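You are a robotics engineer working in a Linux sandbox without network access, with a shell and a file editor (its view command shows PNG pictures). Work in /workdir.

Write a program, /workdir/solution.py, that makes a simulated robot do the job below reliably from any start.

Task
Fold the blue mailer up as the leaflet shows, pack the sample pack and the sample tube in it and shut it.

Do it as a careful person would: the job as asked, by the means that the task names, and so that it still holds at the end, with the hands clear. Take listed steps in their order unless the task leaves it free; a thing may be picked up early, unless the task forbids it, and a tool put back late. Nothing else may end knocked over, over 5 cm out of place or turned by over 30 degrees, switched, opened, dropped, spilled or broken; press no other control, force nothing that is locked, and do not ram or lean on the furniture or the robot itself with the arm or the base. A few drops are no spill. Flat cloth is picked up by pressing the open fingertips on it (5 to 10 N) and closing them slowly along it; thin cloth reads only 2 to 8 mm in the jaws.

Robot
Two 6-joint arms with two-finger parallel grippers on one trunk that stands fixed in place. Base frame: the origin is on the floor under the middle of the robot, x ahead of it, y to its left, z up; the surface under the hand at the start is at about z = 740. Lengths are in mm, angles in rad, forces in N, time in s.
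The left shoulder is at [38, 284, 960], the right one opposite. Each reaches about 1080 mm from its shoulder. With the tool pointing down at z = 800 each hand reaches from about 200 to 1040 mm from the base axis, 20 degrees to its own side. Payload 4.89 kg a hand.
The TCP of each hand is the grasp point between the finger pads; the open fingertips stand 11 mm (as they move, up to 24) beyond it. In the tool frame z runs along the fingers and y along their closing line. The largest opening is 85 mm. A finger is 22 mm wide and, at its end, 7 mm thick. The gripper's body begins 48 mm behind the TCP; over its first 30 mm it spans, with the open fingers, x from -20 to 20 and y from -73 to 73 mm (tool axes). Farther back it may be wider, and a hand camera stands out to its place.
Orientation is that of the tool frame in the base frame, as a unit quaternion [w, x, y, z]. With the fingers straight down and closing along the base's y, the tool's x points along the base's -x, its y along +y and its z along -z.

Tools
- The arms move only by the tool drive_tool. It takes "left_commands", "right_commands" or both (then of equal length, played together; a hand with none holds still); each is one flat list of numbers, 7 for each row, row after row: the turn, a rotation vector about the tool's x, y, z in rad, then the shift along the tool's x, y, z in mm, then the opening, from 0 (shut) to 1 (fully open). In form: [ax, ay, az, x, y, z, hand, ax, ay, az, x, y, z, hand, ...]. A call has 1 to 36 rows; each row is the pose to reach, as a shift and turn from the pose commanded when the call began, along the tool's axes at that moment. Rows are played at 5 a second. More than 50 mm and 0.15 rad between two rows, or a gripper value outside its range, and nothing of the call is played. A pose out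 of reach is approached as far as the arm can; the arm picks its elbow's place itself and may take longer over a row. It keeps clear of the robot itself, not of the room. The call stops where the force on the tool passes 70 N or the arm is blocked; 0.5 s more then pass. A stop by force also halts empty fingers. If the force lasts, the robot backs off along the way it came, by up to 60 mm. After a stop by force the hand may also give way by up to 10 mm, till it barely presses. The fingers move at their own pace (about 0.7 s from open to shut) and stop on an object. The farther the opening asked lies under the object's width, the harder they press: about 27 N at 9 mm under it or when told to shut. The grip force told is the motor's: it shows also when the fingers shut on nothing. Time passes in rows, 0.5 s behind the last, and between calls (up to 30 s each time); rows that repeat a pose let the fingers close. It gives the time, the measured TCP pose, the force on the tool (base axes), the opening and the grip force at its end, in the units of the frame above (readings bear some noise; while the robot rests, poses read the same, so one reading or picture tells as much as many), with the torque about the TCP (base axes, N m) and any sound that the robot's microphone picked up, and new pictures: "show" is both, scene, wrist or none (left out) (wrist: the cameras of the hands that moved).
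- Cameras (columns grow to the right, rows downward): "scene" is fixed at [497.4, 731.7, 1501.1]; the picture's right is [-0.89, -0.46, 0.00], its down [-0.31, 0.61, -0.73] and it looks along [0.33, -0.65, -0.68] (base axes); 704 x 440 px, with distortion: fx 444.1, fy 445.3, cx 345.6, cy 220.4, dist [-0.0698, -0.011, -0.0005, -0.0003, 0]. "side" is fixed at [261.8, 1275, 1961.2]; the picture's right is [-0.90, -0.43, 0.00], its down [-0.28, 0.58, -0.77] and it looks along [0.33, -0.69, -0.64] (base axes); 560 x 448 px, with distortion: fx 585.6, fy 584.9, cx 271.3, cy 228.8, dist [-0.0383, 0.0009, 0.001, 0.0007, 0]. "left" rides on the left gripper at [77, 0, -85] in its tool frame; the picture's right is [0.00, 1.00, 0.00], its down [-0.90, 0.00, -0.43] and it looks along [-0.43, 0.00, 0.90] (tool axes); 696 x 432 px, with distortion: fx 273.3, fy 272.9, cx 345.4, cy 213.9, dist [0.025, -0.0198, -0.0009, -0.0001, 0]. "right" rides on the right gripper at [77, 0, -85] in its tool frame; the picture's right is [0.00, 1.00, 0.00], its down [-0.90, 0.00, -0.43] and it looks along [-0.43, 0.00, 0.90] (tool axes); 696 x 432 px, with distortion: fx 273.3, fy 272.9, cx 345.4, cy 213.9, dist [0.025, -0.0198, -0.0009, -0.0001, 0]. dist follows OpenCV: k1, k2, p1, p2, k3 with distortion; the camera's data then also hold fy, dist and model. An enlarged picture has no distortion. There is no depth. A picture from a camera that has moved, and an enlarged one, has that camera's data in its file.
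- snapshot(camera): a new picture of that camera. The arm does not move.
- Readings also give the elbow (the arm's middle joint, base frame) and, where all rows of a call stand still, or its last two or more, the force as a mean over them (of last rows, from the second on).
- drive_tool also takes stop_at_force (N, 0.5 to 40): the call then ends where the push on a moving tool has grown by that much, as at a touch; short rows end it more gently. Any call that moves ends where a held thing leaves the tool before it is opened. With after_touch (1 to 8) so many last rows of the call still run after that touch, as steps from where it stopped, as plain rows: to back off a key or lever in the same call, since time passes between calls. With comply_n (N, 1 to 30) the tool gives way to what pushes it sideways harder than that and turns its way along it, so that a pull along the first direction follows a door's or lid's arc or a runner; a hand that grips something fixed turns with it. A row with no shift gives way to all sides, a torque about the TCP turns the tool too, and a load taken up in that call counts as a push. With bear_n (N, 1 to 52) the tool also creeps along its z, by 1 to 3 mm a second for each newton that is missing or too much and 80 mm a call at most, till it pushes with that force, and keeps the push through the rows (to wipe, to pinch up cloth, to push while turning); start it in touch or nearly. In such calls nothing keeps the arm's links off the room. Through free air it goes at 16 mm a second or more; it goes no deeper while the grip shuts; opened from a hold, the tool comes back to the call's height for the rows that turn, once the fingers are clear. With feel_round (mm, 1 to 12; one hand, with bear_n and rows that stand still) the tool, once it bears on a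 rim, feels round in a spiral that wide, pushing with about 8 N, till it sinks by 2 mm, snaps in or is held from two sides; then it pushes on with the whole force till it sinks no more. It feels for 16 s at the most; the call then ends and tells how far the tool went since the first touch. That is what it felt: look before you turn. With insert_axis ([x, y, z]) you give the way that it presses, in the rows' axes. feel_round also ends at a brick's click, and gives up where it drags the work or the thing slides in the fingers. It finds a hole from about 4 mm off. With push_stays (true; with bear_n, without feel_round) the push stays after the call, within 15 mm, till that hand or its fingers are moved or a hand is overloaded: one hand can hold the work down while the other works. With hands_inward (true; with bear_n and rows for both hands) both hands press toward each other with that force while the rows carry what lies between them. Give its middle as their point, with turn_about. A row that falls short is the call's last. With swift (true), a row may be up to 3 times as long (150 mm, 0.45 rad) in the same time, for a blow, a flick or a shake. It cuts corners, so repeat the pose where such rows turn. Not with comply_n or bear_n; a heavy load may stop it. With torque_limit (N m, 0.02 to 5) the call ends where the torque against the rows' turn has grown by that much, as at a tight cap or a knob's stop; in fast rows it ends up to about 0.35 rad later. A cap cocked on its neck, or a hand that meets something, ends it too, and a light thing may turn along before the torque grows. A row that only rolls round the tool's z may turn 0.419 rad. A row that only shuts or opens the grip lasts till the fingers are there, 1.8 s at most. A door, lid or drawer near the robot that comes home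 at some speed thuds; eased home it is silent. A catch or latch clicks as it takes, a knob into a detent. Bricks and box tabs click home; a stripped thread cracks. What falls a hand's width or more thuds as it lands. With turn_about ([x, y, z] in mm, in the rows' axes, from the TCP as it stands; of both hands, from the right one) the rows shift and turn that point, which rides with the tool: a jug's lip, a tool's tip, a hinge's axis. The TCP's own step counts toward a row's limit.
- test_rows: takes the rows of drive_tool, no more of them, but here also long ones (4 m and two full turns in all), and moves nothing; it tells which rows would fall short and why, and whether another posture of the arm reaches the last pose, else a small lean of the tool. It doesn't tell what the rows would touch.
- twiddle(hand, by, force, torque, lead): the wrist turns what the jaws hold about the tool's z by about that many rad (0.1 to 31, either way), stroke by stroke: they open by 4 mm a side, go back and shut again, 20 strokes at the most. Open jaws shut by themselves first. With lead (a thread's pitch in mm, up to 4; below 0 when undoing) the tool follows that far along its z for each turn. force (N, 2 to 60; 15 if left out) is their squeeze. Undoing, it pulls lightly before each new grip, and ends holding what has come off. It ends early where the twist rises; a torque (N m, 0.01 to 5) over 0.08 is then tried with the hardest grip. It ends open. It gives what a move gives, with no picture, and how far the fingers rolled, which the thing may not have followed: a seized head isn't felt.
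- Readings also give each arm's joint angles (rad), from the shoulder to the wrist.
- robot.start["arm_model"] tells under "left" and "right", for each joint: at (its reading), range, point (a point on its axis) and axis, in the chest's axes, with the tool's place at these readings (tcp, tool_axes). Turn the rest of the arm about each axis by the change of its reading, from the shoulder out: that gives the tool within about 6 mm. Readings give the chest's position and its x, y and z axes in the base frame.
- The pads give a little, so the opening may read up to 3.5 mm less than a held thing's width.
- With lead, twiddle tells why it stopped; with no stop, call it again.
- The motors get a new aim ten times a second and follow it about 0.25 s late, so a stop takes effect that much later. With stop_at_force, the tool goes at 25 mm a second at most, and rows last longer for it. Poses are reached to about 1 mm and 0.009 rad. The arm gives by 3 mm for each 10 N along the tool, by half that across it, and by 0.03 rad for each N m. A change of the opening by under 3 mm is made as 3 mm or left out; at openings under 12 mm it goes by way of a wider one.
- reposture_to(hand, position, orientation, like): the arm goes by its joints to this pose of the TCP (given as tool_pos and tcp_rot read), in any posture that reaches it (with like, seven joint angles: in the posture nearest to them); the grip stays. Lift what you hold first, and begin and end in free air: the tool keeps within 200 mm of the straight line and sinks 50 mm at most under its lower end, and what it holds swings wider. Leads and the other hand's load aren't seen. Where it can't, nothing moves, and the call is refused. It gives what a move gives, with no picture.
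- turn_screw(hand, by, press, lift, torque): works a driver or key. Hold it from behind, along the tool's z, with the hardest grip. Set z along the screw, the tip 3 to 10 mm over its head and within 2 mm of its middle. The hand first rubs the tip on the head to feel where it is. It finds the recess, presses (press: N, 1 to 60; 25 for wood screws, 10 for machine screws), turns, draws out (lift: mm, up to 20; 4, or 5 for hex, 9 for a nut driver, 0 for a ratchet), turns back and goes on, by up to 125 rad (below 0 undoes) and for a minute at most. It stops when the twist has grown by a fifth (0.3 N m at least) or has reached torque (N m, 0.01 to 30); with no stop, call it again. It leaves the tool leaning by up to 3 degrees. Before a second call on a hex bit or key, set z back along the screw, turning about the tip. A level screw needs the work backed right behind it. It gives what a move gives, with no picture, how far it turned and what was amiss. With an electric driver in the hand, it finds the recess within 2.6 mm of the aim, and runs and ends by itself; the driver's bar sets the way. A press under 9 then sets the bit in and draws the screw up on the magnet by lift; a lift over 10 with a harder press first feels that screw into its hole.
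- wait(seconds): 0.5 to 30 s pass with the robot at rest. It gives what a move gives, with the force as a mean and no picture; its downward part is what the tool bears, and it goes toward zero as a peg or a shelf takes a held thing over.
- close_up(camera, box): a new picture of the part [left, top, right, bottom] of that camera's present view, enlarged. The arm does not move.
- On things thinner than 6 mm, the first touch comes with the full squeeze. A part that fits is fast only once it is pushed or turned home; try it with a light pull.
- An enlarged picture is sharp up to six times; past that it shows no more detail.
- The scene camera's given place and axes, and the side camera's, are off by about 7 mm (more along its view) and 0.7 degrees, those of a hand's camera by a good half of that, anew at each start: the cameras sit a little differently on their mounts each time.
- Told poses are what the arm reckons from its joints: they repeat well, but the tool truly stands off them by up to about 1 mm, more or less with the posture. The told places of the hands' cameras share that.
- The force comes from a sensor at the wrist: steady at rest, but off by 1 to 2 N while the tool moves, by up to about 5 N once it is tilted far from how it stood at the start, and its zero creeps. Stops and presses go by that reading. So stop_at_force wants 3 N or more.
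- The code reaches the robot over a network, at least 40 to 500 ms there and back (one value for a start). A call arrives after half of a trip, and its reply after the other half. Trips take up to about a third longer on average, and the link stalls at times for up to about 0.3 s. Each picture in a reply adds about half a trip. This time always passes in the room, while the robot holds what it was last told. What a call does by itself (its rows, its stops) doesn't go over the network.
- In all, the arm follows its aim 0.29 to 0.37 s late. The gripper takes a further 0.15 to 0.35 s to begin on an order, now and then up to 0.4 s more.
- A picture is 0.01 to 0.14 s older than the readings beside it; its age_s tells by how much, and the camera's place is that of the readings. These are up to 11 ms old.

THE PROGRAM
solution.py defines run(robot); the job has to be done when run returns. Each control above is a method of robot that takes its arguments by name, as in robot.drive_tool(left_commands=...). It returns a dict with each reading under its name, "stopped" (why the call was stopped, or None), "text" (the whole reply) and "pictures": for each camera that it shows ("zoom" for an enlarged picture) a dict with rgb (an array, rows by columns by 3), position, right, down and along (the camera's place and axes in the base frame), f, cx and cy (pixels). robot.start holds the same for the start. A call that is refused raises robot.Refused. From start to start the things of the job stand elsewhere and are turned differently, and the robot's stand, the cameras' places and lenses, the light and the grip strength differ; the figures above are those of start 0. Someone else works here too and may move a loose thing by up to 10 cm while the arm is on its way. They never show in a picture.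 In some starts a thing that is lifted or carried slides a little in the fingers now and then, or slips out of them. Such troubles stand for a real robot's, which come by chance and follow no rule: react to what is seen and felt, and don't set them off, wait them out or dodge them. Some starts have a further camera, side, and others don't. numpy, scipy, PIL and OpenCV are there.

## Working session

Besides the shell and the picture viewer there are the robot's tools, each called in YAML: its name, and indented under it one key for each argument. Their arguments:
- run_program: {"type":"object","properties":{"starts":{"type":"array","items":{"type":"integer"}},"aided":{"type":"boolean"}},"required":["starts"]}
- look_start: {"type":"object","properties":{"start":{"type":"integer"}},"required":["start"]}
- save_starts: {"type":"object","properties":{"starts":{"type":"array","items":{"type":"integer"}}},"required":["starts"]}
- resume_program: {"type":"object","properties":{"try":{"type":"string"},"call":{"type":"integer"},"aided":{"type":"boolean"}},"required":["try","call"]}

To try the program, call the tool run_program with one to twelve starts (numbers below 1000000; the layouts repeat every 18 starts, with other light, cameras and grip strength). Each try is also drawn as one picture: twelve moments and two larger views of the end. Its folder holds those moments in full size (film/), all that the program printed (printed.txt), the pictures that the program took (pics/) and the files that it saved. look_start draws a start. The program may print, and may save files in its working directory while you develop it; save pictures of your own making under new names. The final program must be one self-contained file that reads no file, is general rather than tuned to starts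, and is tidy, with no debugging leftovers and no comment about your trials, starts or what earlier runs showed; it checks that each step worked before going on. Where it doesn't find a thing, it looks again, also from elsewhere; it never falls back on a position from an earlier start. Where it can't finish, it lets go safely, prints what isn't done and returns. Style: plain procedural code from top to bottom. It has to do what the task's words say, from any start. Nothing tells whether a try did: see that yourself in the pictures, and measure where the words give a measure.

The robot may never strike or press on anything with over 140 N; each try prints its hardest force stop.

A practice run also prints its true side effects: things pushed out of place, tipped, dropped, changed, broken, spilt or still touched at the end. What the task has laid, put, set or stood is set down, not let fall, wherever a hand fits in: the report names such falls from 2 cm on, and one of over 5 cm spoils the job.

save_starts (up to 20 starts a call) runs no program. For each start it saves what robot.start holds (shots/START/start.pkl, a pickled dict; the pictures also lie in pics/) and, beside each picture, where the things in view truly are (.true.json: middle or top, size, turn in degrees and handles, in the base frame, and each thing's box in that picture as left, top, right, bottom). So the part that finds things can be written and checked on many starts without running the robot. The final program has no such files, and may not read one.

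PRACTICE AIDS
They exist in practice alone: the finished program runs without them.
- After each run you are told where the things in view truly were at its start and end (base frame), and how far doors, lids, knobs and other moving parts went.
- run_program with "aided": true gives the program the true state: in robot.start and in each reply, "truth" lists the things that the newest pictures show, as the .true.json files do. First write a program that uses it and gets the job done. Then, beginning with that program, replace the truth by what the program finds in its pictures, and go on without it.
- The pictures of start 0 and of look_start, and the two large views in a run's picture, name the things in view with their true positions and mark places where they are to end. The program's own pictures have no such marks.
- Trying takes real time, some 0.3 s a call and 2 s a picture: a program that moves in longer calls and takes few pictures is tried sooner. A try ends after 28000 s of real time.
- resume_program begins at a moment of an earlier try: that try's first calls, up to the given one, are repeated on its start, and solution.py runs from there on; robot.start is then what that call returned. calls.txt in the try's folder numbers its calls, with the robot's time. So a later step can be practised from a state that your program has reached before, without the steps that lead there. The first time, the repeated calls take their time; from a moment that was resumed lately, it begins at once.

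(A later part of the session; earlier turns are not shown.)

run_program:
  starts: [100,101,102,103,104,105,106,107,108,109,110,111]

```text
start 100: the program ran to its end; ended at 608 s after 219 calls; force stops 0; side effects: none; picture: runs/036_start100/film.png
truly, at the start (base frame, mm): blue mailer middle [721.0, 0.0, 741.0], turned -73.0 degrees; sample pack middle [895.0, 341.0, 749.0], turned -80.0 degrees; blue mailer inside top [725.0, 1.0, 743.0], turned -73.0 degrees; sample tube middle [814.0, -311.0, 748.0], turned 15.0 degrees; blue mailer right inner wall middle [782.0, -195.0, 741.0], turned to 0.0 degrees (shut 90.0, open 0.0); blue mailer right front ear middle [672.0, -149.0, 741.0], turned to -0.0 degrees (shut 90.0, open 0.0); blue mailer right wall top middle [772.0, -162.0, 741.0], turned to 0.0 degrees (shut 90.0, open 0.0); blue mailer right outer wall middle [762.0, -129.0, 741.0], turned to 0.0 degrees (shut 90.0, open 0.0); blue mailer right back ear middle [847.0, -94.0, 741.0], turned to 0.0 degrees (shut 90.0, open 0.0); blue mailer front wall middle [633.0, -27.0, 741.0], turned to 0.0 degrees (shut 90.0, open 0.0)
truly, at the end (base frame, mm): blue mailer middle [725.0, 3.0, 741.0], turned -88.0 degrees; sample pack middle [712.0, -12.0, 752.0], turned -87.0 degrees; blue mailer inside top [729.0, 3.0, 743.0], turned -88.0 degrees; blue mailer left wall top middle [722.0, 103.0, 805.0], turned to 87.4 degrees (shut 90.0, open 0.0); blue mailer right wall top middle [728.0, -97.0, 805.0], turned to 89.4 degrees (shut 90.0, open 0.0); blue mailer right front ear middle [694.0, -98.0, 772.0], turned to 89.5 degrees (shut 90.0, open 0.0); blue mailer left front ear middle [688.0, 102.0, 772.0], turned to 89.5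 degrees (shut 90.0, open 0.0); blue mailer right lid wing middle [728.0, -85.0, 779.0], turned to 99.7 degrees (shut 90.0, open 0.0); blue mailer left lid wing middle [723.0, 92.0, 779.0], turned to 97.4 degrees (shut 90.0, open 0.0); blue mailer left outer wall middle [722.0, 106.0, 773.0], turned to 89.6 degrees (shut 90.0, open 0.0); blue mailer right outer wall middle [728.0, -101.0, 773.0], turned to 89.6 degrees (shut 90.0, open 0.0); blue mailer left inner wall middle [722.0, 99.0, 774.0], turned to 92.0 degrees (shut 90.0, open 0.0); blue mailer right inner wall middle [728.0, -94.0, 774.0], turned to 90.0 degrees (shut 90.0, open 0.0); blue mailer lid middle [726.0, 3.0, 802.0], turned to 91.1 degrees (shut 90.0, open 0.0); blue mailer front wall middle [663.0, 1.0, 773.0], turned to 89.3 degrees (shut 90.0, open 0.0); blue mailer tuck flap middle [666.0, 1.0, 772.0], turned to 88.4 degrees (shut 90.0, open 0.0)
truly, parts that move: blue mailer right inner wall turns from 90 (shut) to 0 (open) degrees: 0 at the start, -0.8 to 103.5 on the way, 90 at the end; blue mailer right front ear turns from 90 (shut) to 0 (open) degrees: -0 at the start, -23.8 to 162.2 on the way, 89.5 at the end; blue mailer right wall top turns from 90 (shut) to 0 (open) degrees: 0 at the start, -0.3 to 98.4 on the way, 89.4 at the end; blue mailer right outer wall turns from 90 (shut) to 0 (open) degrees: 0 at the start, 0 to 89.9 on the way, 89.6 at the end; blue mailer right back ear turns from 90 (shut) to 0 (open) degrees: 0 at the start, -8.5 to 158.1 on the way, 89.6 at the end; blue mailer front wall turns from 90 (shut) to 0 (open) degrees: 0 at the start, 0 to 145 on the way, 89.3 at the end; blue mailer left inner wall turns from 90 (shut) to 0 (open) degrees: 0 at the start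, -0.8 to 109.5 on the way, 92 at the end; blue mailer left wall top turns from 90 (shut) to 0 (open) degrees: 0 at the start, 0 to 98.2 on the way, 87.4 at the end
The mailer is folded, packed and shut.

start 101: the program ran to its end; ended at 536 s after 208 calls; force stops 0; side effects: none; picture: runs/036_start101/film.png
truly, at the start (base frame, mm): blue mailer middle [717.0, -78.0, 741.0], turned -83.0 degrees; sample pack middle [826.0, 311.0, 749.0], turned 167.0 degrees; blue mailer inside top [721.0, -78.0, 743.0], turned -83.0 degrees; sample tube middle [782.0, -349.0, 748.0], turned -178.0 degrees; blue mailer right front ear middle [641.0, -215.0, 741.0], turned to -0.0 degrees (shut 90.0, open 0.0); blue mailer right inner wall middle [741.0, -281.0, 741.0], turned to 0.0 degrees (shut 90.0, open 0.0); blue mailer right wall top middle [737.0, -247.0, 741.0], turned to 0.0 degrees (shut 90.0, open 0.0); blue mailer right outer wall middle [733.0, -212.0, 741.0], turned to 0.0 degrees (shut 90.0, open 0.0); blue mailer left front ear middle [611.0, 38.0, 741.0], turned to -0.0 degrees (shut 90.0, open 0.0); blue mailer left inner wall middle [693.0, 125.0, 741.0], turned to 0.0 degrees (shut 90.0, open 0.0); blue mailer left wall top middle [697.0, 91.0, 741.0], turned to 0.0 degrees (shut 90.0, open 0.0); blue mailer left outer wall middle [701.0, 56.0, 741.0], turned to 0.0 degrees (shut 90.0, open 0.0); blue mailer right back ear middle [823.0, -194.0, 741.0], turned to 0.0 degrees (shut 90.0, open 0.0); blue mailer front wall middle [625.0, -89.0, 741.0], turned to 0.0 degrees (shut 90.0, open 0.0); blue mailer left back ear middle [793.0, 59.0, 741.0], turned to 0.0 degrees (shut 90.0, open 0.0); blue mailer back wall middle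 [809.0, -67.0, 741.0], turned to -0.0 degrees (shut 90.0, open 0.0)
truly, at the end (base frame, mm): blue mailer middle [727.0, 1.0, 741.0], turned -89.0 degrees; sample pack middle [713.0, -13.0, 752.0], turned 91.0 degrees; blue mailer inside top [731.0, 1.0, 743.0], turned -89.0 degrees; sample tube middle [761.0, 7.0, 751.0], turned -90.0 degrees; blue mailer right wall top middle [728.0, -99.0, 805.0], turned to 88.0 degrees (shut 90.0, open 0.0); blue mailer left wall top middle [725.0, 101.0, 805.0], turned to 86.5 degrees (shut 90.0, open 0.0); blue mailer right front ear middle [694.0, -100.0, 772.0], turned to 89.5 degrees (shut 90.0, open 0.0); blue mailer left front ear middle [691.0, 100.0, 772.0], turned to 89.7 degrees (shut 90.0, open 0.0); blue mailer right lid wing middle [728.0, -88.0, 779.0], turned to 97.9 degrees (shut 90.0, open 0.0); blue mailer left lid wing middle [726.0, 89.0, 779.0], turned to 98.9 degrees (shut 90.0, open 0.0); blue mailer right outer wall middle [728.0, -103.0, 773.0], turned to 89.6 degrees (shut 90.0, open 0.0); blue mailer right inner wall middle [728.0, -96.0, 774.0], turned to 91.3 degrees (shut 90.0, open 0.0); blue mailer left outer wall middle [725.0, 104.0, 773.0], turned to 89.6 degrees (shut 90.0, open 0.0); blue mailer left inner wall middle [725.0, 97.0, 774.0], turned to 92.9 degrees (shut 90.0, open 0.0); blue mailer lid middle [727.0, 1.0, 802.0], turned to 91.1 degrees (shut 90.0, open 0.0); blue mailer right back ear middle [761.0, -99.0, 771.0], turned to 89.6 degrees (shut 90.0, open 0.0)
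truly, parts that move: blue mailer right front ear turns from 90 (shut) to 0 (open) degrees: -0 at the start, -22.3 to 160.9 on the way, 89.5 at the end; blue mailer right inner wall turns from 90 (shut) to 0 (open) degrees: 0 at the start, -0.8 to 109.7 on the way, 91.3 at the end; blue mailer right wall top turns from 90 (shut) to 0 (open) degrees: 0 at the start, 0 to 98.4 on the way, 88 at the end; blue mailer right outer wall turns from 90 (shut) to 0 (open) degrees: 0 at the start, 0 to 89.9 on the way, 89.6 at the end; blue mailer left front ear turns from 90 (shut) to 0 (open) degrees: -0 at the start, -22.3 to 159.2 on the way, 89.7 at the end; blue mailer left inner wall turns from 90 (shut) to 0 (open) degrees: 0 at the start, -1.1 to 109.3 on the way, 92.9 at the end; blue mailer left wall top turns from 90 (shut) to 0 (open) degrees: 0 at the start, 0 to 98.2 on the way, 86.5 at the end; blue mailer left outer wall turns from 90 (shut) to 0 (open) degrees: 0 at the start, 0 to 90.4 on the way, 89.6 at the end
The mailer is folded, packed and shut.

start 102: the program ran to its end; ended at 556 s after 213 calls; force stops 0; side effects: none; picture: runs/036_start102/film.png
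truly, at the start (base frame, mm): blue mailer middle [758.0, -5.0, 741.0], turned -115.0 degrees; sample pack middle [780.0, 306.0, 749.0], turned 178.0 degrees; blue mailer inside top [762.0, -7.0, 743.0], turned -115.0 degrees; sample tube middle [969.0, -342.0, 748.0], turned 23.0 degrees; blue mailer right inner wall middle [672.0, -190.0, 741.0], turned to 0.0 degrees (shut 90.0, open 0.0); blue mailer right wall top middle [687.0, -159.0, 741.0], turned to 0.0 degrees (shut 90.0, open 0.0); blue mailer right outer wall middle [701.0, -128.0, 741.0], turned to 0.0 degrees (shut 90.0, open 0.0); blue mailer right back ear middle [788.0, -159.0, 741.0], turned to 0.0 degrees (shut 90.0, open 0.0); blue mailer right front ear middle [621.0, -82.0, 741.0], turned to -0.0 degrees (shut 90.0, open 0.0); blue mailer right lid wing middle [878.0, -188.0, 741.0], turned to 0.0 degrees (shut 90.0, open 0.0); blue mailer left front ear middle [729.0, 149.0, 741.0], turned to -0.0 degrees (shut 90.0, open 0.0); blue mailer left inner wall middle [844.0, 180.0, 741.0], turned to 0.0 degrees (shut 90.0, open 0.0); blue mailer left wall top middle [830.0, 149.0, 741.0], turned to 0.0 degrees (shut 90.0, open 0.0); blue mailer left outer wall middle [815.0, 117.0, 741.0], turned to 0.0 degrees (shut 90.0, open 0.0); blue mailer front wall middle [674.0, 34.0, 741.0], turned to 0.0 degrees (shut 90.0, open 0.0); blue mailer back wall middle [843.0, -44.0, 741.0], turned to -0.0 degrees (shut 90.0, open 0.0)
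truly, at the end (base frame, mm): blue mailer middle [723.0, -3.0, 741.0], turned -90.0 degrees; sample pack middle [709.0, -20.0, 752.0], turned 91.0 degrees; blue mailer inside top [727.0, -3.0, 743.0], turned -90.0 degrees; sample tube middle [755.0, 4.0, 751.0], turned 90.0 degrees; blue mailer left wall top middle [723.0, 97.0, 804.0], turned to 93.7 degrees (shut 90.0, open 0.0); blue mailer right wall top middle [722.0, -104.0, 804.0], turned to 93.2 degrees (shut 90.0, open 0.0); blue mailer left front ear middle [688.0, 97.0, 772.0], turned to 89.7 degrees (shut 90.0, open 0.0); blue mailer right front ear middle [688.0, -103.0, 772.0], turned to 89.5 degrees (shut 90.0, open 0.0); blue mailer left lid wing middle [723.0, 85.0, 779.0], turned to 99.0 degrees (shut 90.0, open 0.0); blue mailer right lid wing middle [722.0, -92.0, 779.0], turned to 98.0 degrees (shut 90.0, open 0.0); blue mailer left outer wall middle [723.0, 100.0, 773.0], turned to 89.6 degrees (shut 90.0, open 0.0); blue mailer right outer wall middle [722.0, -107.0, 773.0], turned to 89.6 degrees (shut 90.0, open 0.0); blue mailer left inner wall middle [723.0, 93.0, 773.0], turned to 85.7 degrees (shut 90.0, open 0.0); blue mailer right inner wall middle [722.0, -100.0, 773.0], turned to 86.1 degrees (shut 90.0, open 0.0); blue mailer lid middle [723.0, -3.0, 802.0], turned to 91.0 degrees (shut 90.0, open 0.0); blue mailer left back ear middle [756.0, 97.0, 771.0], turned to 89.6 degrees (shut 90.0, open 0.0)
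truly, parts that move: blue mailer right inner wall turns from 90 (shut) to 0 (open) degrees: 0 at the start, -0.5 to 107.5 on the way, 86.1 at the end; blue mailer right wall top turns from 90 (shut) to 0 (open) degrees: 0 at the start, 0 to 99.5 on the way, 93.2 at the end; blue mailer right outer wall turns from 90 (shut) to 0 (open) degrees: 0 at the start, 0 to 90.3 on the way, 89.6 at the end; blue mailer right back ear turns from 90 (shut) to 0 (open) degrees: 0 at the start, -9.7 to 155.4 on the way, 89.5 at the end; blue mailer right front ear turns from 90 (shut) to 0 (open) degrees: -0 at the start, -23.1 to 162.8 on the way, 89.5 at the end; blue mailer right lid wing turns from 90 (shut) to 0 (open) degrees: 0 at the start, 0 to 170.4 on the way, 98 at the end; blue mailer left front ear turns from 90 (shut) to 0 (open) degrees: -0 at the start, -23.1 to 159.6 on the way, 89.7 at the end; blue mailer left inner wall turns from 90 (shut) to 0 (open) degrees: 0 at the start, -0.9 to 108.3 on the way, 85.7 at the end
The mailer is folded, packed and shut.

start 103: the program ran to its end; ended at 643 s after 218 calls; force stops 0; side effects: none; picture: runs/036_start103/film.png
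truly, at the start (base frame, mm): blue mailer middle [762.0, 68.0, 741.0], turned -54.0 degrees; sample pack middle [739.0, 453.0, 749.0], turned 16.0 degrees; blue mailer inside top [766.0, 70.0, 743.0], turned -54.0 degrees; sample tube middle [777.0, -278.0, 748.0], turned -114.0 degrees; blue mailer left inner wall middle [641.0, 232.0, 741.0], turned to 0.0 degrees (shut 90.0, open 0.0); blue mailer left wall top middle [662.0, 204.0, 741.0], turned to 0.0 degrees (shut 90.0, open 0.0); blue mailer left back ear middle [761.0, 225.0, 741.0], turned to 0.0 degrees (shut 90.0, open 0.0); blue mailer left outer wall middle [682.0, 176.0, 741.0], turned to 0.0 degrees (shut 90.0, open 0.0); blue mailer left lid wing middle [843.0, 270.0, 741.0], turned to 0.0 degrees (shut 90.0, open 0.0); blue mailer right front ear middle [764.0, -89.0, 741.0], turned to -0.0 degrees (shut 90.0, open 0.0); blue mailer left front ear middle [613.0, 116.0, 741.0], turned to -0.0 degrees (shut 90.0, open 0.0); blue mailer front wall middle [688.0, 13.0, 741.0], turned to 0.0 degrees (shut 90.0, open 0.0); blue mailer back wall middle [837.0, 123.0, 741.0], turned to -0.0 degrees (shut 90.0, open 0.0); blue mailer lid middle [911.0, 177.0, 741.0], turned to -0.0 degrees (shut 90.0, open 0.0); blue mailer right outer wall middle [842.0, -41.0, 741.0], turned to 0.0 degrees (shut 90.0, open 0.0); blue mailer right wall top middle [863.0, -69.0, 741.0], turned to 0.0 degrees (shut 90.0, open 0.0)
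truly, at the end (base frame, mm): blue mailer middle [721.0, 4.0, 741.0], turned -89.0 degrees; sample pack middle [708.0, -12.0, 752.0], turned -89.0 degrees; blue mailer inside top [725.0, 4.0, 743.0], turned -89.0 degrees; sample tube middle [755.0, 9.0, 751.0], turned -89.0 degrees; blue mailer left wall top middle [719.0, 104.0, 804.0], turned to 92.1 degrees (shut 90.0, open 0.0); blue mailer right wall top middle [722.0, -96.0, 804.0], turned to 92.6 degrees (shut 90.0, open 0.0); blue mailer left front ear middle [685.0, 104.0, 772.0], turned to 89.5 degrees (shut 90.0, open 0.0); blue mailer left lid wing middle [720.0, 93.0, 779.0], turned to 97.6 degrees (shut 90.0, open 0.0); blue mailer right lid wing middle [722.0, -84.0, 779.0], turned to 99.2 degrees (shut 90.0, open 0.0); blue mailer left outer wall middle [719.0, 108.0, 773.0], turned to 89.6 degrees (shut 90.0, open 0.0); blue mailer left inner wall middle [720.0, 100.0, 773.0], turned to 87.3 degrees (shut 90.0, open 0.0); blue mailer right outer wall middle [722.0, -99.0, 773.0], turned to 89.6 degrees (shut 90.0, open 0.0); blue mailer right inner wall middle [722.0, -92.0, 773.0], turned to 86.7 degrees (shut 90.0, open 0.0); blue mailer lid middle [721.0, 4.0, 802.0], turned to 91.1 degrees (shut 90.0, open 0.0); blue mailer left back ear middle [753.0, 105.0, 771.0], turned to 89.6 degrees (shut 90.0, open 0.0); blue mailer front wall middle [659.0, 3.0, 773.0], turned to 89.3 degrees (shut 90.0, open 0.0)
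truly, parts that move: blue mailer left inner wall turns from 90 (shut) to 0 (open) degrees: 0 at the start, -0.5 to 109.4 on the way, 87.3 at the end; blue mailer left wall top turns from 90 (shut) to 0 (open) degrees: 0 at the start, 0 to 98.4 on the way, 92.1 at the end; blue mailer left back ear turns from 90 (shut) to 0 (open) degrees: 0 at the start, -23.3 to 159.1 on the way, 89.6 at the end; blue mailer left outer wall turns from 90 (shut) to 0 (open) degrees: 0 at the start, 0 to 90.4 on the way, 89.6 at the end; blue mailer left lid wing turns from 90 (shut) to 0 (open) degrees: 0 at the start, 0 to 168.8 on the way, 97.6 at the end; blue mailer right front ear turns from 90 (shut) to 0 (open) degrees: -0 at the start, -23.5 to 159 on the way, 89.5 at the end; blue mailer left front ear turns from 90 (shut) to 0 (open) degrees: -0 at the start, -23.5 to 159.8 on the way, 89.5 at the end; blue mailer front wall turns from 90 (shut) to 0 (open) degrees: 0 at the start, 0 to 144.9 on the way, 89.3 at the end
The mailer is folded, packed and shut.

start 104: the program ran to its end; ended at 562 s after 226 calls; force stops 0; side effects: none; picture: runs/036_start104/film.png
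truly, at the start (base frame, mm): blue mailer middle [769.0, 3.0, 741.0], turned -131.0 degrees; sample pack middle [897.0, 361.0, 749.0], turned 41.0 degrees; blue mailer inside top [772.0, 1.0, 743.0], turned -131.0 degrees; sample tube middle [747.0, -311.0, 748.0], turned 110.0 degrees; blue mailer right inner wall middle [636.0, -152.0, 741.0], turned to 0.0 degrees (shut 90.0, open 0.0); blue mailer right wall top middle [658.0, -126.0, 741.0], turned to 0.0 degrees (shut 90.0, open 0.0); blue mailer right back ear middle [755.0, -153.0, 741.0], turned to 0.0 degrees (shut 90.0, open 0.0); blue mailer right outer wall middle [681.0, -99.0, 741.0], turned to 0.0 degrees (shut 90.0, open 0.0); blue mailer right lid wing middle [834.0, -205.0, 741.0], turned to 0.0 degrees (shut 90.0, open 0.0); blue mailer right front ear middle [616.0, -34.0, 741.0], turned to -0.0 degrees (shut 90.0, open 0.0); blue mailer left front ear middle [782.0, 160.0, 741.0], turned to -0.0 degrees (shut 90.0, open 0.0); blue mailer back wall middle [839.0, -57.0, 741.0], turned to -0.0 degrees (shut 90.0, open 0.0); blue mailer front wall middle [698.0, 63.0, 741.0], turned to 0.0 degrees (shut 90.0, open 0.0); blue mailer lid middle [909.0, -117.0, 741.0], turned to -0.0 degrees (shut 90.0, open 0.0); blue mailer left outer wall middle [856.0, 106.0, 741.0], turned to 0.0 degrees (shut 90.0, open 0.0); blue mailer left wall top middle [879.0, 132.0, 741.0], turned to 0.0 degrees (shut 90.0, open 0.0)
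truly, at the end (base frame, mm): blue mailer middle [723.0, -1.0, 741.0], turned -89.0 degrees; sample pack middle [710.0, -17.0, 752.0], turned -89.0 degrees; blue mailer inside top [727.0, -1.0, 743.0], turned -89.0 degrees; sample tube middle [757.0, 4.0, 751.0], turned 91.0 degrees; blue mailer left wall top middle [722.0, 99.0, 804.0], turned to 93.5 degrees (shut 90.0, open 0.0); blue mailer right wall top middle [724.0, -101.0, 804.0], turned to 93.0 degrees (shut 90.0, open 0.0); blue mailer right front ear middle [689.0, -102.0, 772.0], turned to 89.5 degrees (shut 90.0, open 0.0); blue mailer left front ear middle [687.0, 99.0, 772.0], turned to 89.7 degrees (shut 90.0, open 0.0); blue mailer left lid wing middle [722.0, 88.0, 779.0], turned to 98.0 degrees (shut 90.0, open 0.0); blue mailer right lid wing middle [724.0, -89.0, 779.0], turned to 98.8 degrees (shut 90.0, open 0.0); blue mailer left outer wall middle [721.0, 102.0, 773.0], turned to 89.6 degrees (shut 90.0, open 0.0); blue mailer right outer wall middle [724.0, -105.0, 773.0], turned to 89.6 degrees (shut 90.0, open 0.0); blue mailer left inner wall middle [722.0, 95.0, 773.0], turned to 85.8 degrees (shut 90.0, open 0.0); blue mailer right inner wall middle [724.0, -97.0, 773.0], turned to 86.4 degrees (shut 90.0, open 0.0); blue mailer lid middle [723.0, -1.0, 802.0], turned to 91.1 degrees (shut 90.0, open 0.0); blue mailer left back ear middle [755.0, 99.0, 771.0], turned to 89.6 degrees (shut 90.0, open 0.0)
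truly, parts that move: blue mailer right inner wall turns from 90 (shut) to 0 (open) degrees: 0 at the start, -0.4 to 109.1 on the way, 86.4 at the end; blue mailer right wall top turns from 90 (shut) to 0 (open) degrees: 0 at the start, 0 to 99 on the way, 93 at the end; blue mailer right back ear turns from 90 (shut) to 0 (open) degrees: 0 at the start, -9.6 to 157.5 on the way, 89.6 at the end; blue mailer right outer wall turns from 90 (shut) to 0 (open) degrees: 0 at the start, 0 to 90.4 on the way, 89.6 at the end; blue mailer right lid wing turns from 90 (shut) to 0 (open) degrees: 0 at the start, 0 to 172 on the way, 98.8 at the end; blue mailer right front ear turns from 90 (shut) to 0 (open) degrees: -0 at the start, -21.9 to 160.5 on the way, 89.5 at the end; blue mailer left front ear turns from 90 (shut) to 0 (open) degrees: -0 at the start, -21.9 to 160 on the way, 89.7 at the end; blue mailer back wall turns from 90 (shut) to 0 (open) degrees: -0 at the start, -0 to 144.4 on the way, 91.1 at the end
The mailer is folded, packed and shut.

start 105: the program ran to its end; ended at 620 s after 246 calls; force stops 0; side effects: none; picture: runs/036_start105/film.png
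truly, at the start (base frame, mm): blue mailer middle [710.0, 154.0, 741.0], turned -101.0 degrees; sample pack middle [914.0, 525.0, 749.0], turned 30.0 degrees; blue mailer inside top [714.0, 154.0, 743.0], turned -101.0 degrees; sample tube middle [782.0, -155.0, 748.0], turned 119.0 degrees; blue mailer right inner wall middle [671.0, -46.0, 741.0], turned to 0.0 degrees (shut 90.0, open 0.0); blue mailer right wall top middle [677.0, -12.0, 741.0], turned to 0.0 degrees (shut 90.0, open 0.0); blue mailer right outer wall middle [684.0, 22.0, 741.0], turned to 0.0 degrees (shut 90.0, open 0.0); blue mailer right front ear middle [596.0, 47.0, 741.0], turned to -0.0 degrees (shut 90.0, open 0.0); blue mailer right back ear middle [775.0, 12.0, 741.0], turned to 0.0 degrees (shut 90.0, open 0.0); blue mailer left front ear middle [645.0, 297.0, 741.0], turned to -0.0 degrees (shut 90.0, open 0.0); blue mailer left inner wall middle [750.0, 355.0, 741.0], turned to 0.0 degrees (shut 90.0, open 0.0); blue mailer left wall top middle [743.0, 321.0, 741.0], turned to 0.0 degrees (shut 90.0, open 0.0); blue mailer left outer wall middle [736.0, 287.0, 741.0], turned to 0.0 degrees (shut 90.0, open 0.0); blue mailer right lid wing middle [870.0, 5.0, 741.0], turned to 0.0 degrees (shut 90.0, open 0.0); blue mailer front wall middle [619.0, 172.0, 741.0], turned to 0.0 degrees (shut 90.0, open 0.0); blue mailer back wall middle [802.0, 136.0, 741.0], turned to -0.0 degrees (shut 90.0, open 0.0)
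truly, at the end (base frame, mm): blue mailer middle [723.0, 0.0, 741.0], turned -89.0 degrees; sample pack middle [711.0, -16.0, 752.0], turned -88.0 degrees; blue mailer inside top [727.0, 0.0, 743.0], turned -89.0 degrees; blue mailer left wall top middle [721.0, 100.0, 805.0], turned to 90.3 degrees (shut 90.0, open 0.0); blue mailer right wall top middle [725.0, -101.0, 805.0], turned to 87.5 degrees (shut 90.0, open 0.0); blue mailer left front ear middle [687.0, 99.0, 772.0], turned to 89.5 degrees (shut 90.0, open 0.0); blue mailer right front ear middle [691.0, -101.0, 772.0], turned to 89.5 degrees (shut 90.0, open 0.0); blue mailer left lid wing middle [722.0, 88.0, 779.0], turned to 99.0 degrees (shut 90.0, open 0.0); blue mailer right lid wing middle [725.0, -88.0, 779.0], turned to 99.4 degrees (shut 90.0, open 0.0); blue mailer left outer wall middle [721.0, 103.0, 773.0], turned to 89.6 degrees (shut 90.0, open 0.0); blue mailer left inner wall middle [721.0, 96.0, 773.0], turned to 89.0 degrees (shut 90.0, open 0.0); blue mailer right outer wall middle [725.0, -104.0, 773.0], turned to 89.6 degrees (shut 90.0, open 0.0); blue mailer right inner wall middle [725.0, -97.0, 774.0], turned to 91.9 degrees (shut 90.0, open 0.0); blue mailer lid middle [724.0, 0.0, 802.0], turned to 90.8 degrees (shut 90.0, open 0.0); blue mailer left back ear middle [755.0, 100.0, 771.0], turned to 89.6 degrees (shut 90.0, open 0.0); blue mailer front wall middle [661.0, -2.0, 773.0], turned to 89.2 degrees (shut 90.0, open 0.0)
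truly, parts that move: blue mailer right inner wall turns from 90 (shut) to 0 (open) degrees: 0 at the start, -0.6 to 109.7 on the way, 91.9 at the end; blue mailer right wall top turns from 90 (shut) to 0 (open) degrees: 0 at the start, 0 to 98.3 on the way, 87.5 at the end; blue mailer right outer wall turns from 90 (shut) to 0 (open) degrees: 0 at the start, 0 to 90.2 on the way, 89.6 at the end; blue mailer right front ear turns from 90 (shut) to 0 (open) degrees: -0 at the start, -21 to 159.3 on the way, 89.5 at the end; blue mailer right back ear turns from 90 (shut) to 0 (open) degrees: 0 at the start, -9.8 to 157.5 on the way, 89.6 at the end; blue mailer left front ear turns from 90 (shut) to 0 (open) degrees: -0 at the start, -21 to 161.9 on the way, 89.5 at the end; blue mailer left inner wall turns from 90 (shut) to 0 (open) degrees: 0 at the start, -0.6 to 98.7 on the way, 89 at the end; blue mailer left wall top turns from 90 (shut) to 0 (open) degrees: 0 at the start, 0 to 98 on the way, 90.3 at the end
pack the tube: the sample tube slipped out of the fingers
pack the pack: the sample pack slipped out of the fingers
pack the pack: the sample pack slipped out of the fingers
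The mailer is folded, packed and shut.

start 106: the program ran to its end; ended at 573 s after 205 calls; force stops 0; side effects: none; picture: runs/036_start106/film.png
truly, at the start (base frame, mm): blue mailer middle [704.0, 94.0, 741.0], turned -87.0 degrees; sample pack middle [906.0, 374.0, 749.0], turned 177.0 degrees; blue mailer inside top [708.0, 94.0, 743.0], turned -87.0 degrees; sample tube middle [719.0, -324.0, 748.0], turned -150.0 degrees; blue mailer right front ear middle [620.0, -39.0, 741.0], turned to -0.0 degrees (shut 90.0, open 0.0); blue mailer right inner wall middle [716.0, -110.0, 741.0], turned to 0.0 degrees (shut 90.0, open 0.0); blue mailer right wall top middle [714.0, -76.0, 741.0], turned to 0.0 degrees (shut 90.0, open 0.0); blue mailer right outer wall middle [712.0, -41.0, 741.0], turned to 0.0 degrees (shut 90.0, open 0.0); blue mailer left inner wall middle [691.0, 298.0, 741.0], turned to 0.0 degrees (shut 90.0, open 0.0); blue mailer left wall top middle [694.0, 263.0, 741.0], turned to 0.0 degrees (shut 90.0, open 0.0); blue mailer left outer wall middle [696.0, 229.0, 741.0], turned to 0.0 degrees (shut 90.0, open 0.0); blue mailer left front ear middle [605.0, 215.0, 741.0], turned to -0.0 degrees (shut 90.0, open 0.0); blue mailer left back ear middle [788.0, 227.0, 741.0], turned to 0.0 degrees (shut 90.0, open 0.0); blue mailer front wall middle [611.0, 88.0, 741.0], turned to 0.0 degrees (shut 90.0, open 0.0); blue mailer right back ear middle [803.0, -28.0, 741.0], turned to 0.0 degrees (shut 90.0, open 0.0); blue mailer left lid wing middle [882.0, 220.0, 741.0], turned to 0.0 degrees (shut 90.0, open 0.0)
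truly, at the end (base frame, mm): blue mailer middle [722.0, 1.0, 741.0], turned -89.0 degrees; sample pack middle [708.0, -14.0, 752.0], turned 91.0 degrees; blue mailer inside top [726.0, 1.0, 743.0], turned -89.0 degrees; sample tube middle [755.0, 7.0, 751.0], turned -89.0 degrees; blue mailer right wall top middle [723.0, -100.0, 805.0], turned to 86.6 degrees (shut 90.0, open 0.0); blue mailer left wall top middle [720.0, 101.0, 805.0], turned to 90.0 degrees (shut 90.0, open 0.0); blue mailer left front ear middle [686.0, 100.0, 772.0], turned to 89.5 degrees (shut 90.0, open 0.0); blue mailer right lid wing middle [723.0, -88.0, 779.0], turned to 99.0 degrees (shut 90.0, open 0.0); blue mailer left lid wing middle [721.0, 89.0, 779.0], turned to 98.4 degrees (shut 90.0, open 0.0); blue mailer left outer wall middle [720.0, 104.0, 773.0], turned to 89.6 degrees (shut 90.0, open 0.0); blue mailer right outer wall middle [723.0, -103.0, 773.0], turned to 89.6 degrees (shut 90.0, open 0.0); blue mailer right inner wall middle [723.0, -96.0, 774.0], turned to 92.7 degrees (shut 90.0, open 0.0); blue mailer left inner wall middle [720.0, 97.0, 773.0], turned to 89.3 degrees (shut 90.0, open 0.0); blue mailer lid middle [722.0, 1.0, 802.0], turned to 91.0 degrees (shut 90.0, open 0.0); blue mailer left back ear middle [754.0, 101.0, 771.0], turned to 89.6 degrees (shut 90.0, open 0.0); blue mailer front wall middle [660.0, 0.0, 773.0], turned to 89.2 degrees (shut 90.0, open 0.0)
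truly, parts that move: blue mailer right front ear turns from 90 (shut) to 0 (open) degrees: -0 at the start, -21.4 to 161.3 on the way, 89.5 at the end; blue mailer right inner wall turns from 90 (shut) to 0 (open) degrees: 0 at the start, -1 to 109.4 on the way, 92.7 at the end; blue mailer right wall top turns from 90 (shut) to 0 (open) degrees: 0 at the start, 0 to 98.4 on the way, 86.6 at the end; blue mailer right outer wall turns from 90 (shut) to 0 (open) degrees: 0 at the start, 0 to 90.4 on the way, 89.6 at the end; blue mailer left inner wall turns from 90 (shut) to 0 (open) degrees: 0 at the start, -0.8 to 108.8 on the way, 89.3 at the end; blue mailer left wall top turns from 90 (shut) to 0 (open) degrees: 0 at the start, 0 to 98.7 on the way, 90 at the end; blue mailer left outer wall turns from 90 (shut) to 0 (open) degrees: 0 at the start, 0 to 90.4 on the way, 89.6 at the end; blue mailer left front ear turns from 90 (shut) to 0 (open) degrees: -0 at the start, -21.4 to 159.9 on the way, 89.5 at the end
The mailer is folded, packed and shut.

start 107: the program ran to its end; ended at 588 s after 210 calls; force stops 0; side effects: none; picture: runs/036_start107/film.png
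truly, at the start (base frame, mm): blue mailer middle [713.0, -33.0, 741.0], turned -95.0 degrees; sample pack middle [739.0, 266.0, 749.0], turned -25.0 degrees; blue mailer inside top [717.0, -33.0, 743.0], turned -95.0 degrees; sample tube middle [945.0, -298.0, 748.0], turned -164.0 degrees; blue mailer right inner wall middle [695.0, -236.0, 741.0], turned to 0.0 degrees (shut 90.0, open 0.0); blue mailer left front ear middle [633.0, 103.0, 741.0], turned to -0.0 degrees (shut 90.0, open 0.0); blue mailer right wall top middle [698.0, -202.0, 741.0], turned to 0.0 degrees (shut 90.0, open 0.0); blue mailer right outer wall middle [701.0, -167.0, 741.0], turned to 0.0 degrees (shut 90.0, open 0.0); blue mailer right front ear middle [610.0, -151.0, 741.0], turned to -0.0 degrees (shut 90.0, open 0.0); blue mailer left inner wall middle [732.0, 171.0, 741.0], turned to 0.0 degrees (shut 90.0, open 0.0); blue mailer left wall top middle [729.0, 137.0, 741.0], turned to 0.0 degrees (shut 90.0, open 0.0); blue mailer left outer wall middle [725.0, 102.0, 741.0], turned to 0.0 degrees (shut 90.0, open 0.0); blue mailer right back ear middle [793.0, -168.0, 741.0], turned to 0.0 degrees (shut 90.0, open 0.0); blue mailer front wall middle [621.0, -24.0, 741.0], turned to 0.0 degrees (shut 90.0, open 0.0); blue mailer right lid wing middle [887.0, -164.0, 741.0], turned to 0.0 degrees (shut 90.0, open 0.0); blue mailer left back ear middle [816.0, 86.0, 741.0], turned to 0.0 degrees (shut 90.0, open 0.0)
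truly, at the end (base frame, mm): blue mailer middle [724.0, 0.0, 741.0], turned -89.0 degrees; sample pack middle [713.0, -16.0, 752.0], turned -88.0 degrees; blue mailer inside top [728.0, 0.0, 743.0], turned -89.0 degrees; sample tube middle [760.0, 5.0, 751.0], turned -90.0 degrees; blue mailer left wall top middle [723.0, 100.0, 804.0], turned to 92.0 degrees (shut 90.0, open 0.0); blue mailer right wall top middle [726.0, -100.0, 805.0], turned to 90.0 degrees (shut 90.0, open 0.0); blue mailer left front ear middle [689.0, 99.0, 772.0], turned to 89.5 degrees (shut 90.0, open 0.0); blue mailer right front ear middle [691.0, -101.0, 772.0], turned to 89.5 degrees (shut 90.0, open 0.0); blue mailer left lid wing middle [724.0, 88.0, 779.0], turned to 98.4 degrees (shut 90.0, open 0.0); blue mailer right lid wing middle [726.0, -88.0, 779.0], turned to 100.0 degrees (shut 90.0, open 0.0); blue mailer left outer wall middle [723.0, 103.0, 773.0], turned to 89.6 degrees (shut 90.0, open 0.0); blue mailer left inner wall middle [723.0, 96.0, 773.0], turned to 87.3 degrees (shut 90.0, open 0.0); blue mailer right outer wall middle [726.0, -104.0, 773.0], turned to 89.6 degrees (shut 90.0, open 0.0); blue mailer right inner wall middle [726.0, -97.0, 773.0], turned to 89.3 degrees (shut 90.0, open 0.0); blue mailer lid middle [725.0, 0.0, 802.0], turned to 91.1 degrees (shut 90.0, open 0.0); blue mailer left back ear middle [757.0, 100.0, 771.0], turned to 89.6 degrees (shut 90.0, open 0.0)
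truly, parts that move: blue mailer right inner wall turns from 90 (shut) to 0 (open) degrees: 0 at the start, -0.7 to 99 on the way, 89.3 at the end; blue mailer left front ear turns from 90 (shut) to 0 (open) degrees: -0 at the start, -24.8 to 160.3 on the way, 89.5 at the end; blue mailer right wall top turns from 90 (shut) to 0 (open) degrees: 0 at the start, 0 to 98.4 on the way, 90 at the end; blue mailer right outer wall turns from 90 (shut) to 0 (open) degrees: 0 at the start, 0 to 89.6 on the way, 89.6 at the end; blue mailer right front ear turns from 90 (shut) to 0 (open) degrees: -0 at the start, -24.8 to 160.3 on the way, 89.5 at the end; blue mailer left inner wall turns from 90 (shut) to 0 (open) degrees: 0 at the start, -0.7 to 99.4 on the way, 87.3 at the end; blue mailer left wall top turns from 90 (shut) to 0 (open) degrees: 0 at the start, 0 to 98.2 on the way, 92 at the end; blue mailer left outer wall turns from 90 (shut) to 0 (open) degrees: 0 at the start, 0 to 90.2 on the way, 89.6 at the end
The mailer is folded, packed and shut.

start 108: the program ran to its end; ended at 608 s after 213 calls; force stops 0; side effects: none; picture: runs/036_start108/film.png
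truly, at the start (base frame, mm): blue mailer middle [823.0, 76.0, 741.0], turned 140.0 degrees; sample pack middle [708.0, 411.0, 749.0], turned 123.0 degrees; blue mailer inside top [820.0, 73.0, 743.0], turned 140.0 degrees; sample tube middle [944.0, -314.0, 748.0], turned 65.0 degrees; blue mailer right inner wall middle [667.0, 208.0, 741.0], turned to 0.0 degrees (shut 90.0, open 0.0); blue mailer right wall top middle [693.0, 186.0, 741.0], turned to 0.0 degrees (shut 90.0, open 0.0); blue mailer right outer wall middle [720.0, 164.0, 741.0], turned to 0.0 degrees (shut 90.0, open 0.0); blue mailer right back ear middle [666.0, 89.0, 741.0], turned to 0.0 degrees (shut 90.0, open 0.0); blue mailer right front ear middle [785.0, 229.0, 741.0], turned to -0.0 degrees (shut 90.0, open 0.0); blue mailer right lid wing middle [615.0, 10.0, 741.0], turned to 0.0 degrees (shut 90.0, open 0.0)
truly, at the end (base frame, mm): blue mailer middle [720.0, -1.0, 741.0], turned -90.0 degrees; sample pack middle [707.0, -17.0, 752.0], turned 90.0 degrees; blue mailer inside top [724.0, -1.0, 743.0], turned -90.0 degrees; sample tube middle [754.0, 4.0, 751.0], turned 90.0 degrees; blue mailer right wall top middle [720.0, -101.0, 804.0], turned to 92.6 degrees (shut 90.0, open 0.0); blue mailer left wall top middle [721.0, 99.0, 804.0], turned to 90.9 degrees (shut 90.0, open 0.0); blue mailer right front ear middle [686.0, -101.0, 772.0], turned to 89.5 degrees (shut 90.0, open 0.0); blue mailer left front ear middle [686.0, 99.0, 772.0], turned to 89.5 degrees (shut 90.0, open 0.0); blue mailer right lid wing middle [720.0, -90.0, 779.0], turned to 97.8 degrees (shut 90.0, open 0.0); blue mailer left lid wing middle [721.0, 88.0, 779.0], turned to 98.2 degrees (shut 90.0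, open 0.0); blue mailer right outer wall middle [720.0, -105.0, 773.0], turned to 89.6 degrees (shut 90.0, open 0.0); blue mailer right inner wall middle [720.0, -98.0, 773.0], turned to 86.7 degrees (shut 90.0, open 0.0); blue mailer left outer wall middle [721.0, 102.0, 773.0], turned to 89.6 degrees (shut 90.0, open 0.0); blue mailer left inner wall middle [721.0, 95.0, 773.0], turned to 88.4 degrees (shut 90.0, open 0.0); blue mailer lid middle [721.0, -1.0, 802.0], turned to 91.0 degrees (shut 90.0, open 0.0); blue mailer right back ear middle [754.0, -101.0, 771.0], turned to 89.6 degrees (shut 90.0, open 0.0)
truly, parts that move: blue mailer right inner wall turns from 90 (shut) to 0 (open) degrees: 0 at the start, -0.8 to 98.9 on the way, 86.7 at the end; blue mailer right wall top turns from 90 (shut) to 0 (open) degrees: 0 at the start, -0.1 to 99.5 on the way, 92.6 at the end; blue mailer right outer wall turns from 90 (shut) to 0 (open) degrees: 0 at the start, -0.7 to 90.4 on the way, 89.6 at the end; blue mailer right back ear turns from 90 (shut) to 0 (open) degrees: 0 at the start, -9.6 to 158.2 on the way, 89.6 at the end; blue mailer right front ear turns from 90 (shut) to 0 (open) degrees: -0 at the start, -24.6 to 162.4 on the way, 89.5 at the end; blue mailer right lid wing turns from 90 (shut) to 0 (open) degrees: 0 at the start, 0 to 169.6 on the way, 97.8 at the end; blue mailer tuck flap turns from 90 (shut) to 0 (open) degrees: -0 at the start, -0 to 110.8 on the way, 88.6 at the end; blue mailer lid turns from 90 (shut) to 0 (open) degrees: -0 at the start, -9 to 91 on the way, 91 at the end
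The mailer is folded, packed and shut.

start 109: the program ran to its end; ended at 632 s after 214 calls; force stops 0; side effects: none; picture: runs/036_start109/film.png
truly, at the start (base frame, mm): blue mailer middle [729.0, 58.0, 741.0], turned -114.0 degrees; sample pack middle [698.0, 376.0, 749.0], turned 166.0 degrees; blue mailer inside top [733.0, 57.0, 743.0], turned -114.0 degrees; sample tube middle [756.0, -350.0, 748.0], turned -64.0 degrees; blue mailer right inner wall middle [646.0, -128.0, 741.0], turned to 0.0 degrees (shut 90.0, open 0.0); blue mailer right wall top middle [660.0, -97.0, 741.0], turned to 0.0 degrees (shut 90.0, open 0.0); blue mailer right front ear middle [593.0, -21.0, 741.0], turned to -0.0 degrees (shut 90.0, open 0.0); blue mailer right outer wall middle [674.0, -65.0, 741.0], turned to 0.0 degrees (shut 90.0, open 0.0); blue mailer left front ear middle [697.0, 212.0, 741.0], turned to -0.0 degrees (shut 90.0, open 0.0); blue mailer right back ear middle [761.0, -95.0, 741.0], turned to 0.0 degrees (shut 90.0, open 0.0); blue mailer front wall middle [644.0, 96.0, 741.0], turned to 0.0 degrees (shut 90.0, open 0.0); blue mailer left outer wall middle [784.0, 182.0, 741.0], turned to 0.0 degrees (shut 90.0, open 0.0); blue mailer left wall top middle [798.0, 213.0, 741.0], turned to 0.0 degrees (shut 90.0, open 0.0); blue mailer left inner wall middle [812.0, 245.0, 741.0], turned to 0.0 degrees (shut 90.0, open 0.0); blue mailer right lid wing middle [852.0, -122.0, 741.0], turned to 0.0 degrees (shut 90.0, open 0.0); blue mailer back wall middle [814.0, 20.0, 741.0], turned to -0.0 degrees (shut 90.0, open 0.0)
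truly, at the end (base frame, mm): blue mailer middle [723.0, 0.0, 741.0], turned -90.0 degrees; sample pack middle [710.0, -13.0, 752.0], turned 89.0 degrees; blue mailer inside top [727.0, 0.0, 743.0], turned -90.0 degrees; sample tube middle [757.0, 6.0, 751.0], turned -90.0 degrees; blue mailer right wall top middle [723.0, -100.0, 805.0], turned to 88.0 degrees (shut 90.0, open 0.0); blue mailer left wall top middle [724.0, 100.0, 805.0], turned to 89.5 degrees (shut 90.0, open 0.0); blue mailer right front ear middle [688.0, -100.0, 772.0], turned to 89.5 degrees (shut 90.0, open 0.0); blue mailer left front ear middle [689.0, 100.0, 772.0], turned to 89.5 degrees (shut 90.0, open 0.0); blue mailer right lid wing middle [723.0, -88.0, 779.0], turned to 99.6 degrees (shut 90.0, open 0.0); blue mailer left lid wing middle [724.0, 88.0, 779.0], turned to 99.7 degrees (shut 90.0, open 0.0); blue mailer right outer wall middle [723.0, -104.0, 773.0], turned to 89.6 degrees (shut 90.0, open 0.0); blue mailer right inner wall middle [723.0, -97.0, 774.0], turned to 91.3 degrees (shut 90.0, open 0.0); blue mailer left outer wall middle [724.0, 103.0, 773.0], turned to 89.6 degrees (shut 90.0, open 0.0); blue mailer left inner wall middle [724.0, 96.0, 774.0], turned to 89.9 degrees (shut 90.0, open 0.0); blue mailer lid middle [723.0, 0.0, 802.0], turned to 91.1 degrees (shut 90.0, open 0.0); blue mailer right back ear middle [756.0, -100.0, 771.0], turned to 89.6 degrees (shut 90.0, open 0.0)
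truly, parts that move: blue mailer right inner wall turns from 90 (shut) to 0 (open) degrees: 0 at the start, -0.8 to 109.7 on the way, 91.3 at the end; blue mailer right wall top turns from 90 (shut) to 0 (open) degrees: 0 at the start, -0.5 to 98.3 on the way, 88 at the end; blue mailer right front ear turns from 90 (shut) to 0 (open) degrees: -0 at the start, -5.6 to 158.7 on the way, 89.5 at the end; blue mailer right outer wall turns from 90 (shut) to 0 (open) degrees: 0 at the start, 0 to 90.2 on the way, 89.6 at the end; blue mailer left front ear turns from 90 (shut) to 0 (open) degrees: -0 at the start, -5.6 to 157.3 on the way, 89.5 at the end; blue mailer right back ear turns from 90 (shut) to 0 (open) degrees: 0 at the start, -8.7 to 158.8 on the way, 89.6 at the end; blue mailer front wall turns from 90 (shut) to 0 (open) degrees: 0 at the start, 0 to 137.5 on the way, 89.3 at the end; blue mailer left outer wall turns from 90 (shut) to 0 (open) degrees: 0 at the start, 0 to 90.5 on the way, 89.6 at the end
The mailer is folded, packed and shut.

start 110: the program ran to its end; ended at 514 s after 204 calls; force stops 0; side effects: none; picture: runs/036_start110/film.png
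truly, at the start (base frame, mm): blue mailer middle [760.0, 2.0, 741.0], turned -63.0 degrees; sample pack middle [717.0, 403.0, 749.0], turned 158.0 degrees; blue mailer inside top [764.0, 4.0, 743.0], turned -63.0 degrees; sample tube middle [766.0, -338.0, 748.0], turned -49.0 degrees; blue mailer left inner wall middle [669.0, 185.0, 741.0], turned to 0.0 degrees (shut 90.0, open 0.0); blue mailer left wall top middle [684.0, 154.0, 741.0], turned to 0.0 degrees (shut 90.0, open 0.0); blue mailer left outer wall middle [700.0, 123.0, 741.0], turned to 0.0 degrees (shut 90.0, open 0.0); blue mailer left front ear middle [621.0, 75.0, 741.0], turned to -0.0 degrees (shut 90.0, open 0.0); blue mailer left back ear middle [785.0, 157.0, 741.0], turned to 0.0 degrees (shut 90.0, open 0.0); blue mailer left lid wing middle [874.0, 189.0, 741.0], turned to 0.0 degrees (shut 90.0, open 0.0); blue mailer right front ear middle [736.0, -153.0, 741.0], turned to -0.0 degrees (shut 90.0, open 0.0); blue mailer front wall middle [678.0, -39.0, 741.0], turned to 0.0 degrees (shut 90.0, open 0.0); blue mailer back wall middle [844.0, 44.0, 741.0], turned to -0.0 degrees (shut 90.0, open 0.0); blue mailer right inner wall middle [852.0, -180.0, 741.0], turned to 0.0 degrees (shut 90.0, open 0.0); blue mailer lid middle [925.0, 85.0, 741.0], turned to -0.0 degrees (shut 90.0, open 0.0); blue mailer right wall top middle [837.0, -149.0, 741.0], turned to 0.0 degrees (shut 90.0, open 0.0)
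truly, at the end (base frame, mm): blue mailer middle [721.0, 1.0, 741.0], turned -90.0 degrees; sample pack middle [707.0, -15.0, 752.0], turned 91.0 degrees; blue mailer inside top [725.0, 1.0, 743.0], turned -90.0 degrees; blue mailer right wall top middle [721.0, -99.0, 805.0], turned to 87.8 degrees (shut 90.0, open 0.0); blue mailer left wall top middle [720.0, 101.0, 804.0], turned to 93.7 degrees (shut 90.0, open 0.0); blue mailer left front ear middle [686.0, 101.0, 772.0], turned to 89.5 degrees (shut 90.0, open 0.0); blue mailer right front ear middle [687.0, -99.0, 772.0], turned to 89.5 degrees (shut 90.0, open 0.0); blue mailer left lid wing middle [721.0, 90.0, 779.0], turned to 97.4 degrees (shut 90.0, open 0.0); blue mailer right lid wing middle [721.0, -87.0, 779.0], turned to 99.7 degrees (shut 90.0, open 0.0); blue mailer left outer wall middle [720.0, 105.0, 773.0], turned to 89.6 degrees (shut 90.0, open 0.0); blue mailer right outer wall middle [721.0, -103.0, 773.0], turned to 89.6 degrees (shut 90.0, open 0.0); blue mailer right inner wall middle [721.0, -95.0, 774.0], turned to 91.6 degrees (shut 90.0, open 0.0); blue mailer left inner wall middle [720.0, 97.0, 773.0], turned to 85.6 degrees (shut 90.0, open 0.0); blue mailer lid middle [721.0, 1.0, 802.0], turned to 91.1 degrees (shut 90.0, open 0.0); blue mailer left back ear middle [754.0, 101.0, 771.0], turned to 89.6 degrees (shut 90.0, open 0.0); blue mailer right back ear middle [755.0, -99.0, 771.0], turned to 89.6 degrees (shut 90.0, open 0.0)
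truly, parts that move: blue mailer left inner wall turns from 90 (shut) to 0 (open) degrees: 0 at the start, -0.7 to 109.3 on the way, 85.6 at the end; blue mailer left wall top turns from 90 (shut) to 0 (open) degrees: 0 at the start, 0 to 98.7 on the way, 93.7 at the end; blue mailer left outer wall turns from 90 (shut) to 0 (open) degrees: 0 at the start, 0 to 90.4 on the way, 89.6 at the end; blue mailer left front ear turns from 90 (shut) to 0 (open) degrees: -0 at the start, -23 to 161.1 on the way, 89.5 at the end; blue mailer left back ear turns from 90 (shut) to 0 (open) degrees: 0 at the start, -24.4 to 156.5 on the way, 89.6 at the end; blue mailer left lid wing turns from 90 (shut) to 0 (open) degrees: 0 at the start, 0 to 169.9 on the way, 97.4 at the end; blue mailer right front ear turns from 90 (shut) to 0 (open) degrees: -0 at the start, -23 to 160.4 on the way, 89.5 at the end; blue mailer front wall turns from 90 (shut) to 0 (open) degrees: 0 at the start, 0 to 144.7 on the way, 89.2 at the end
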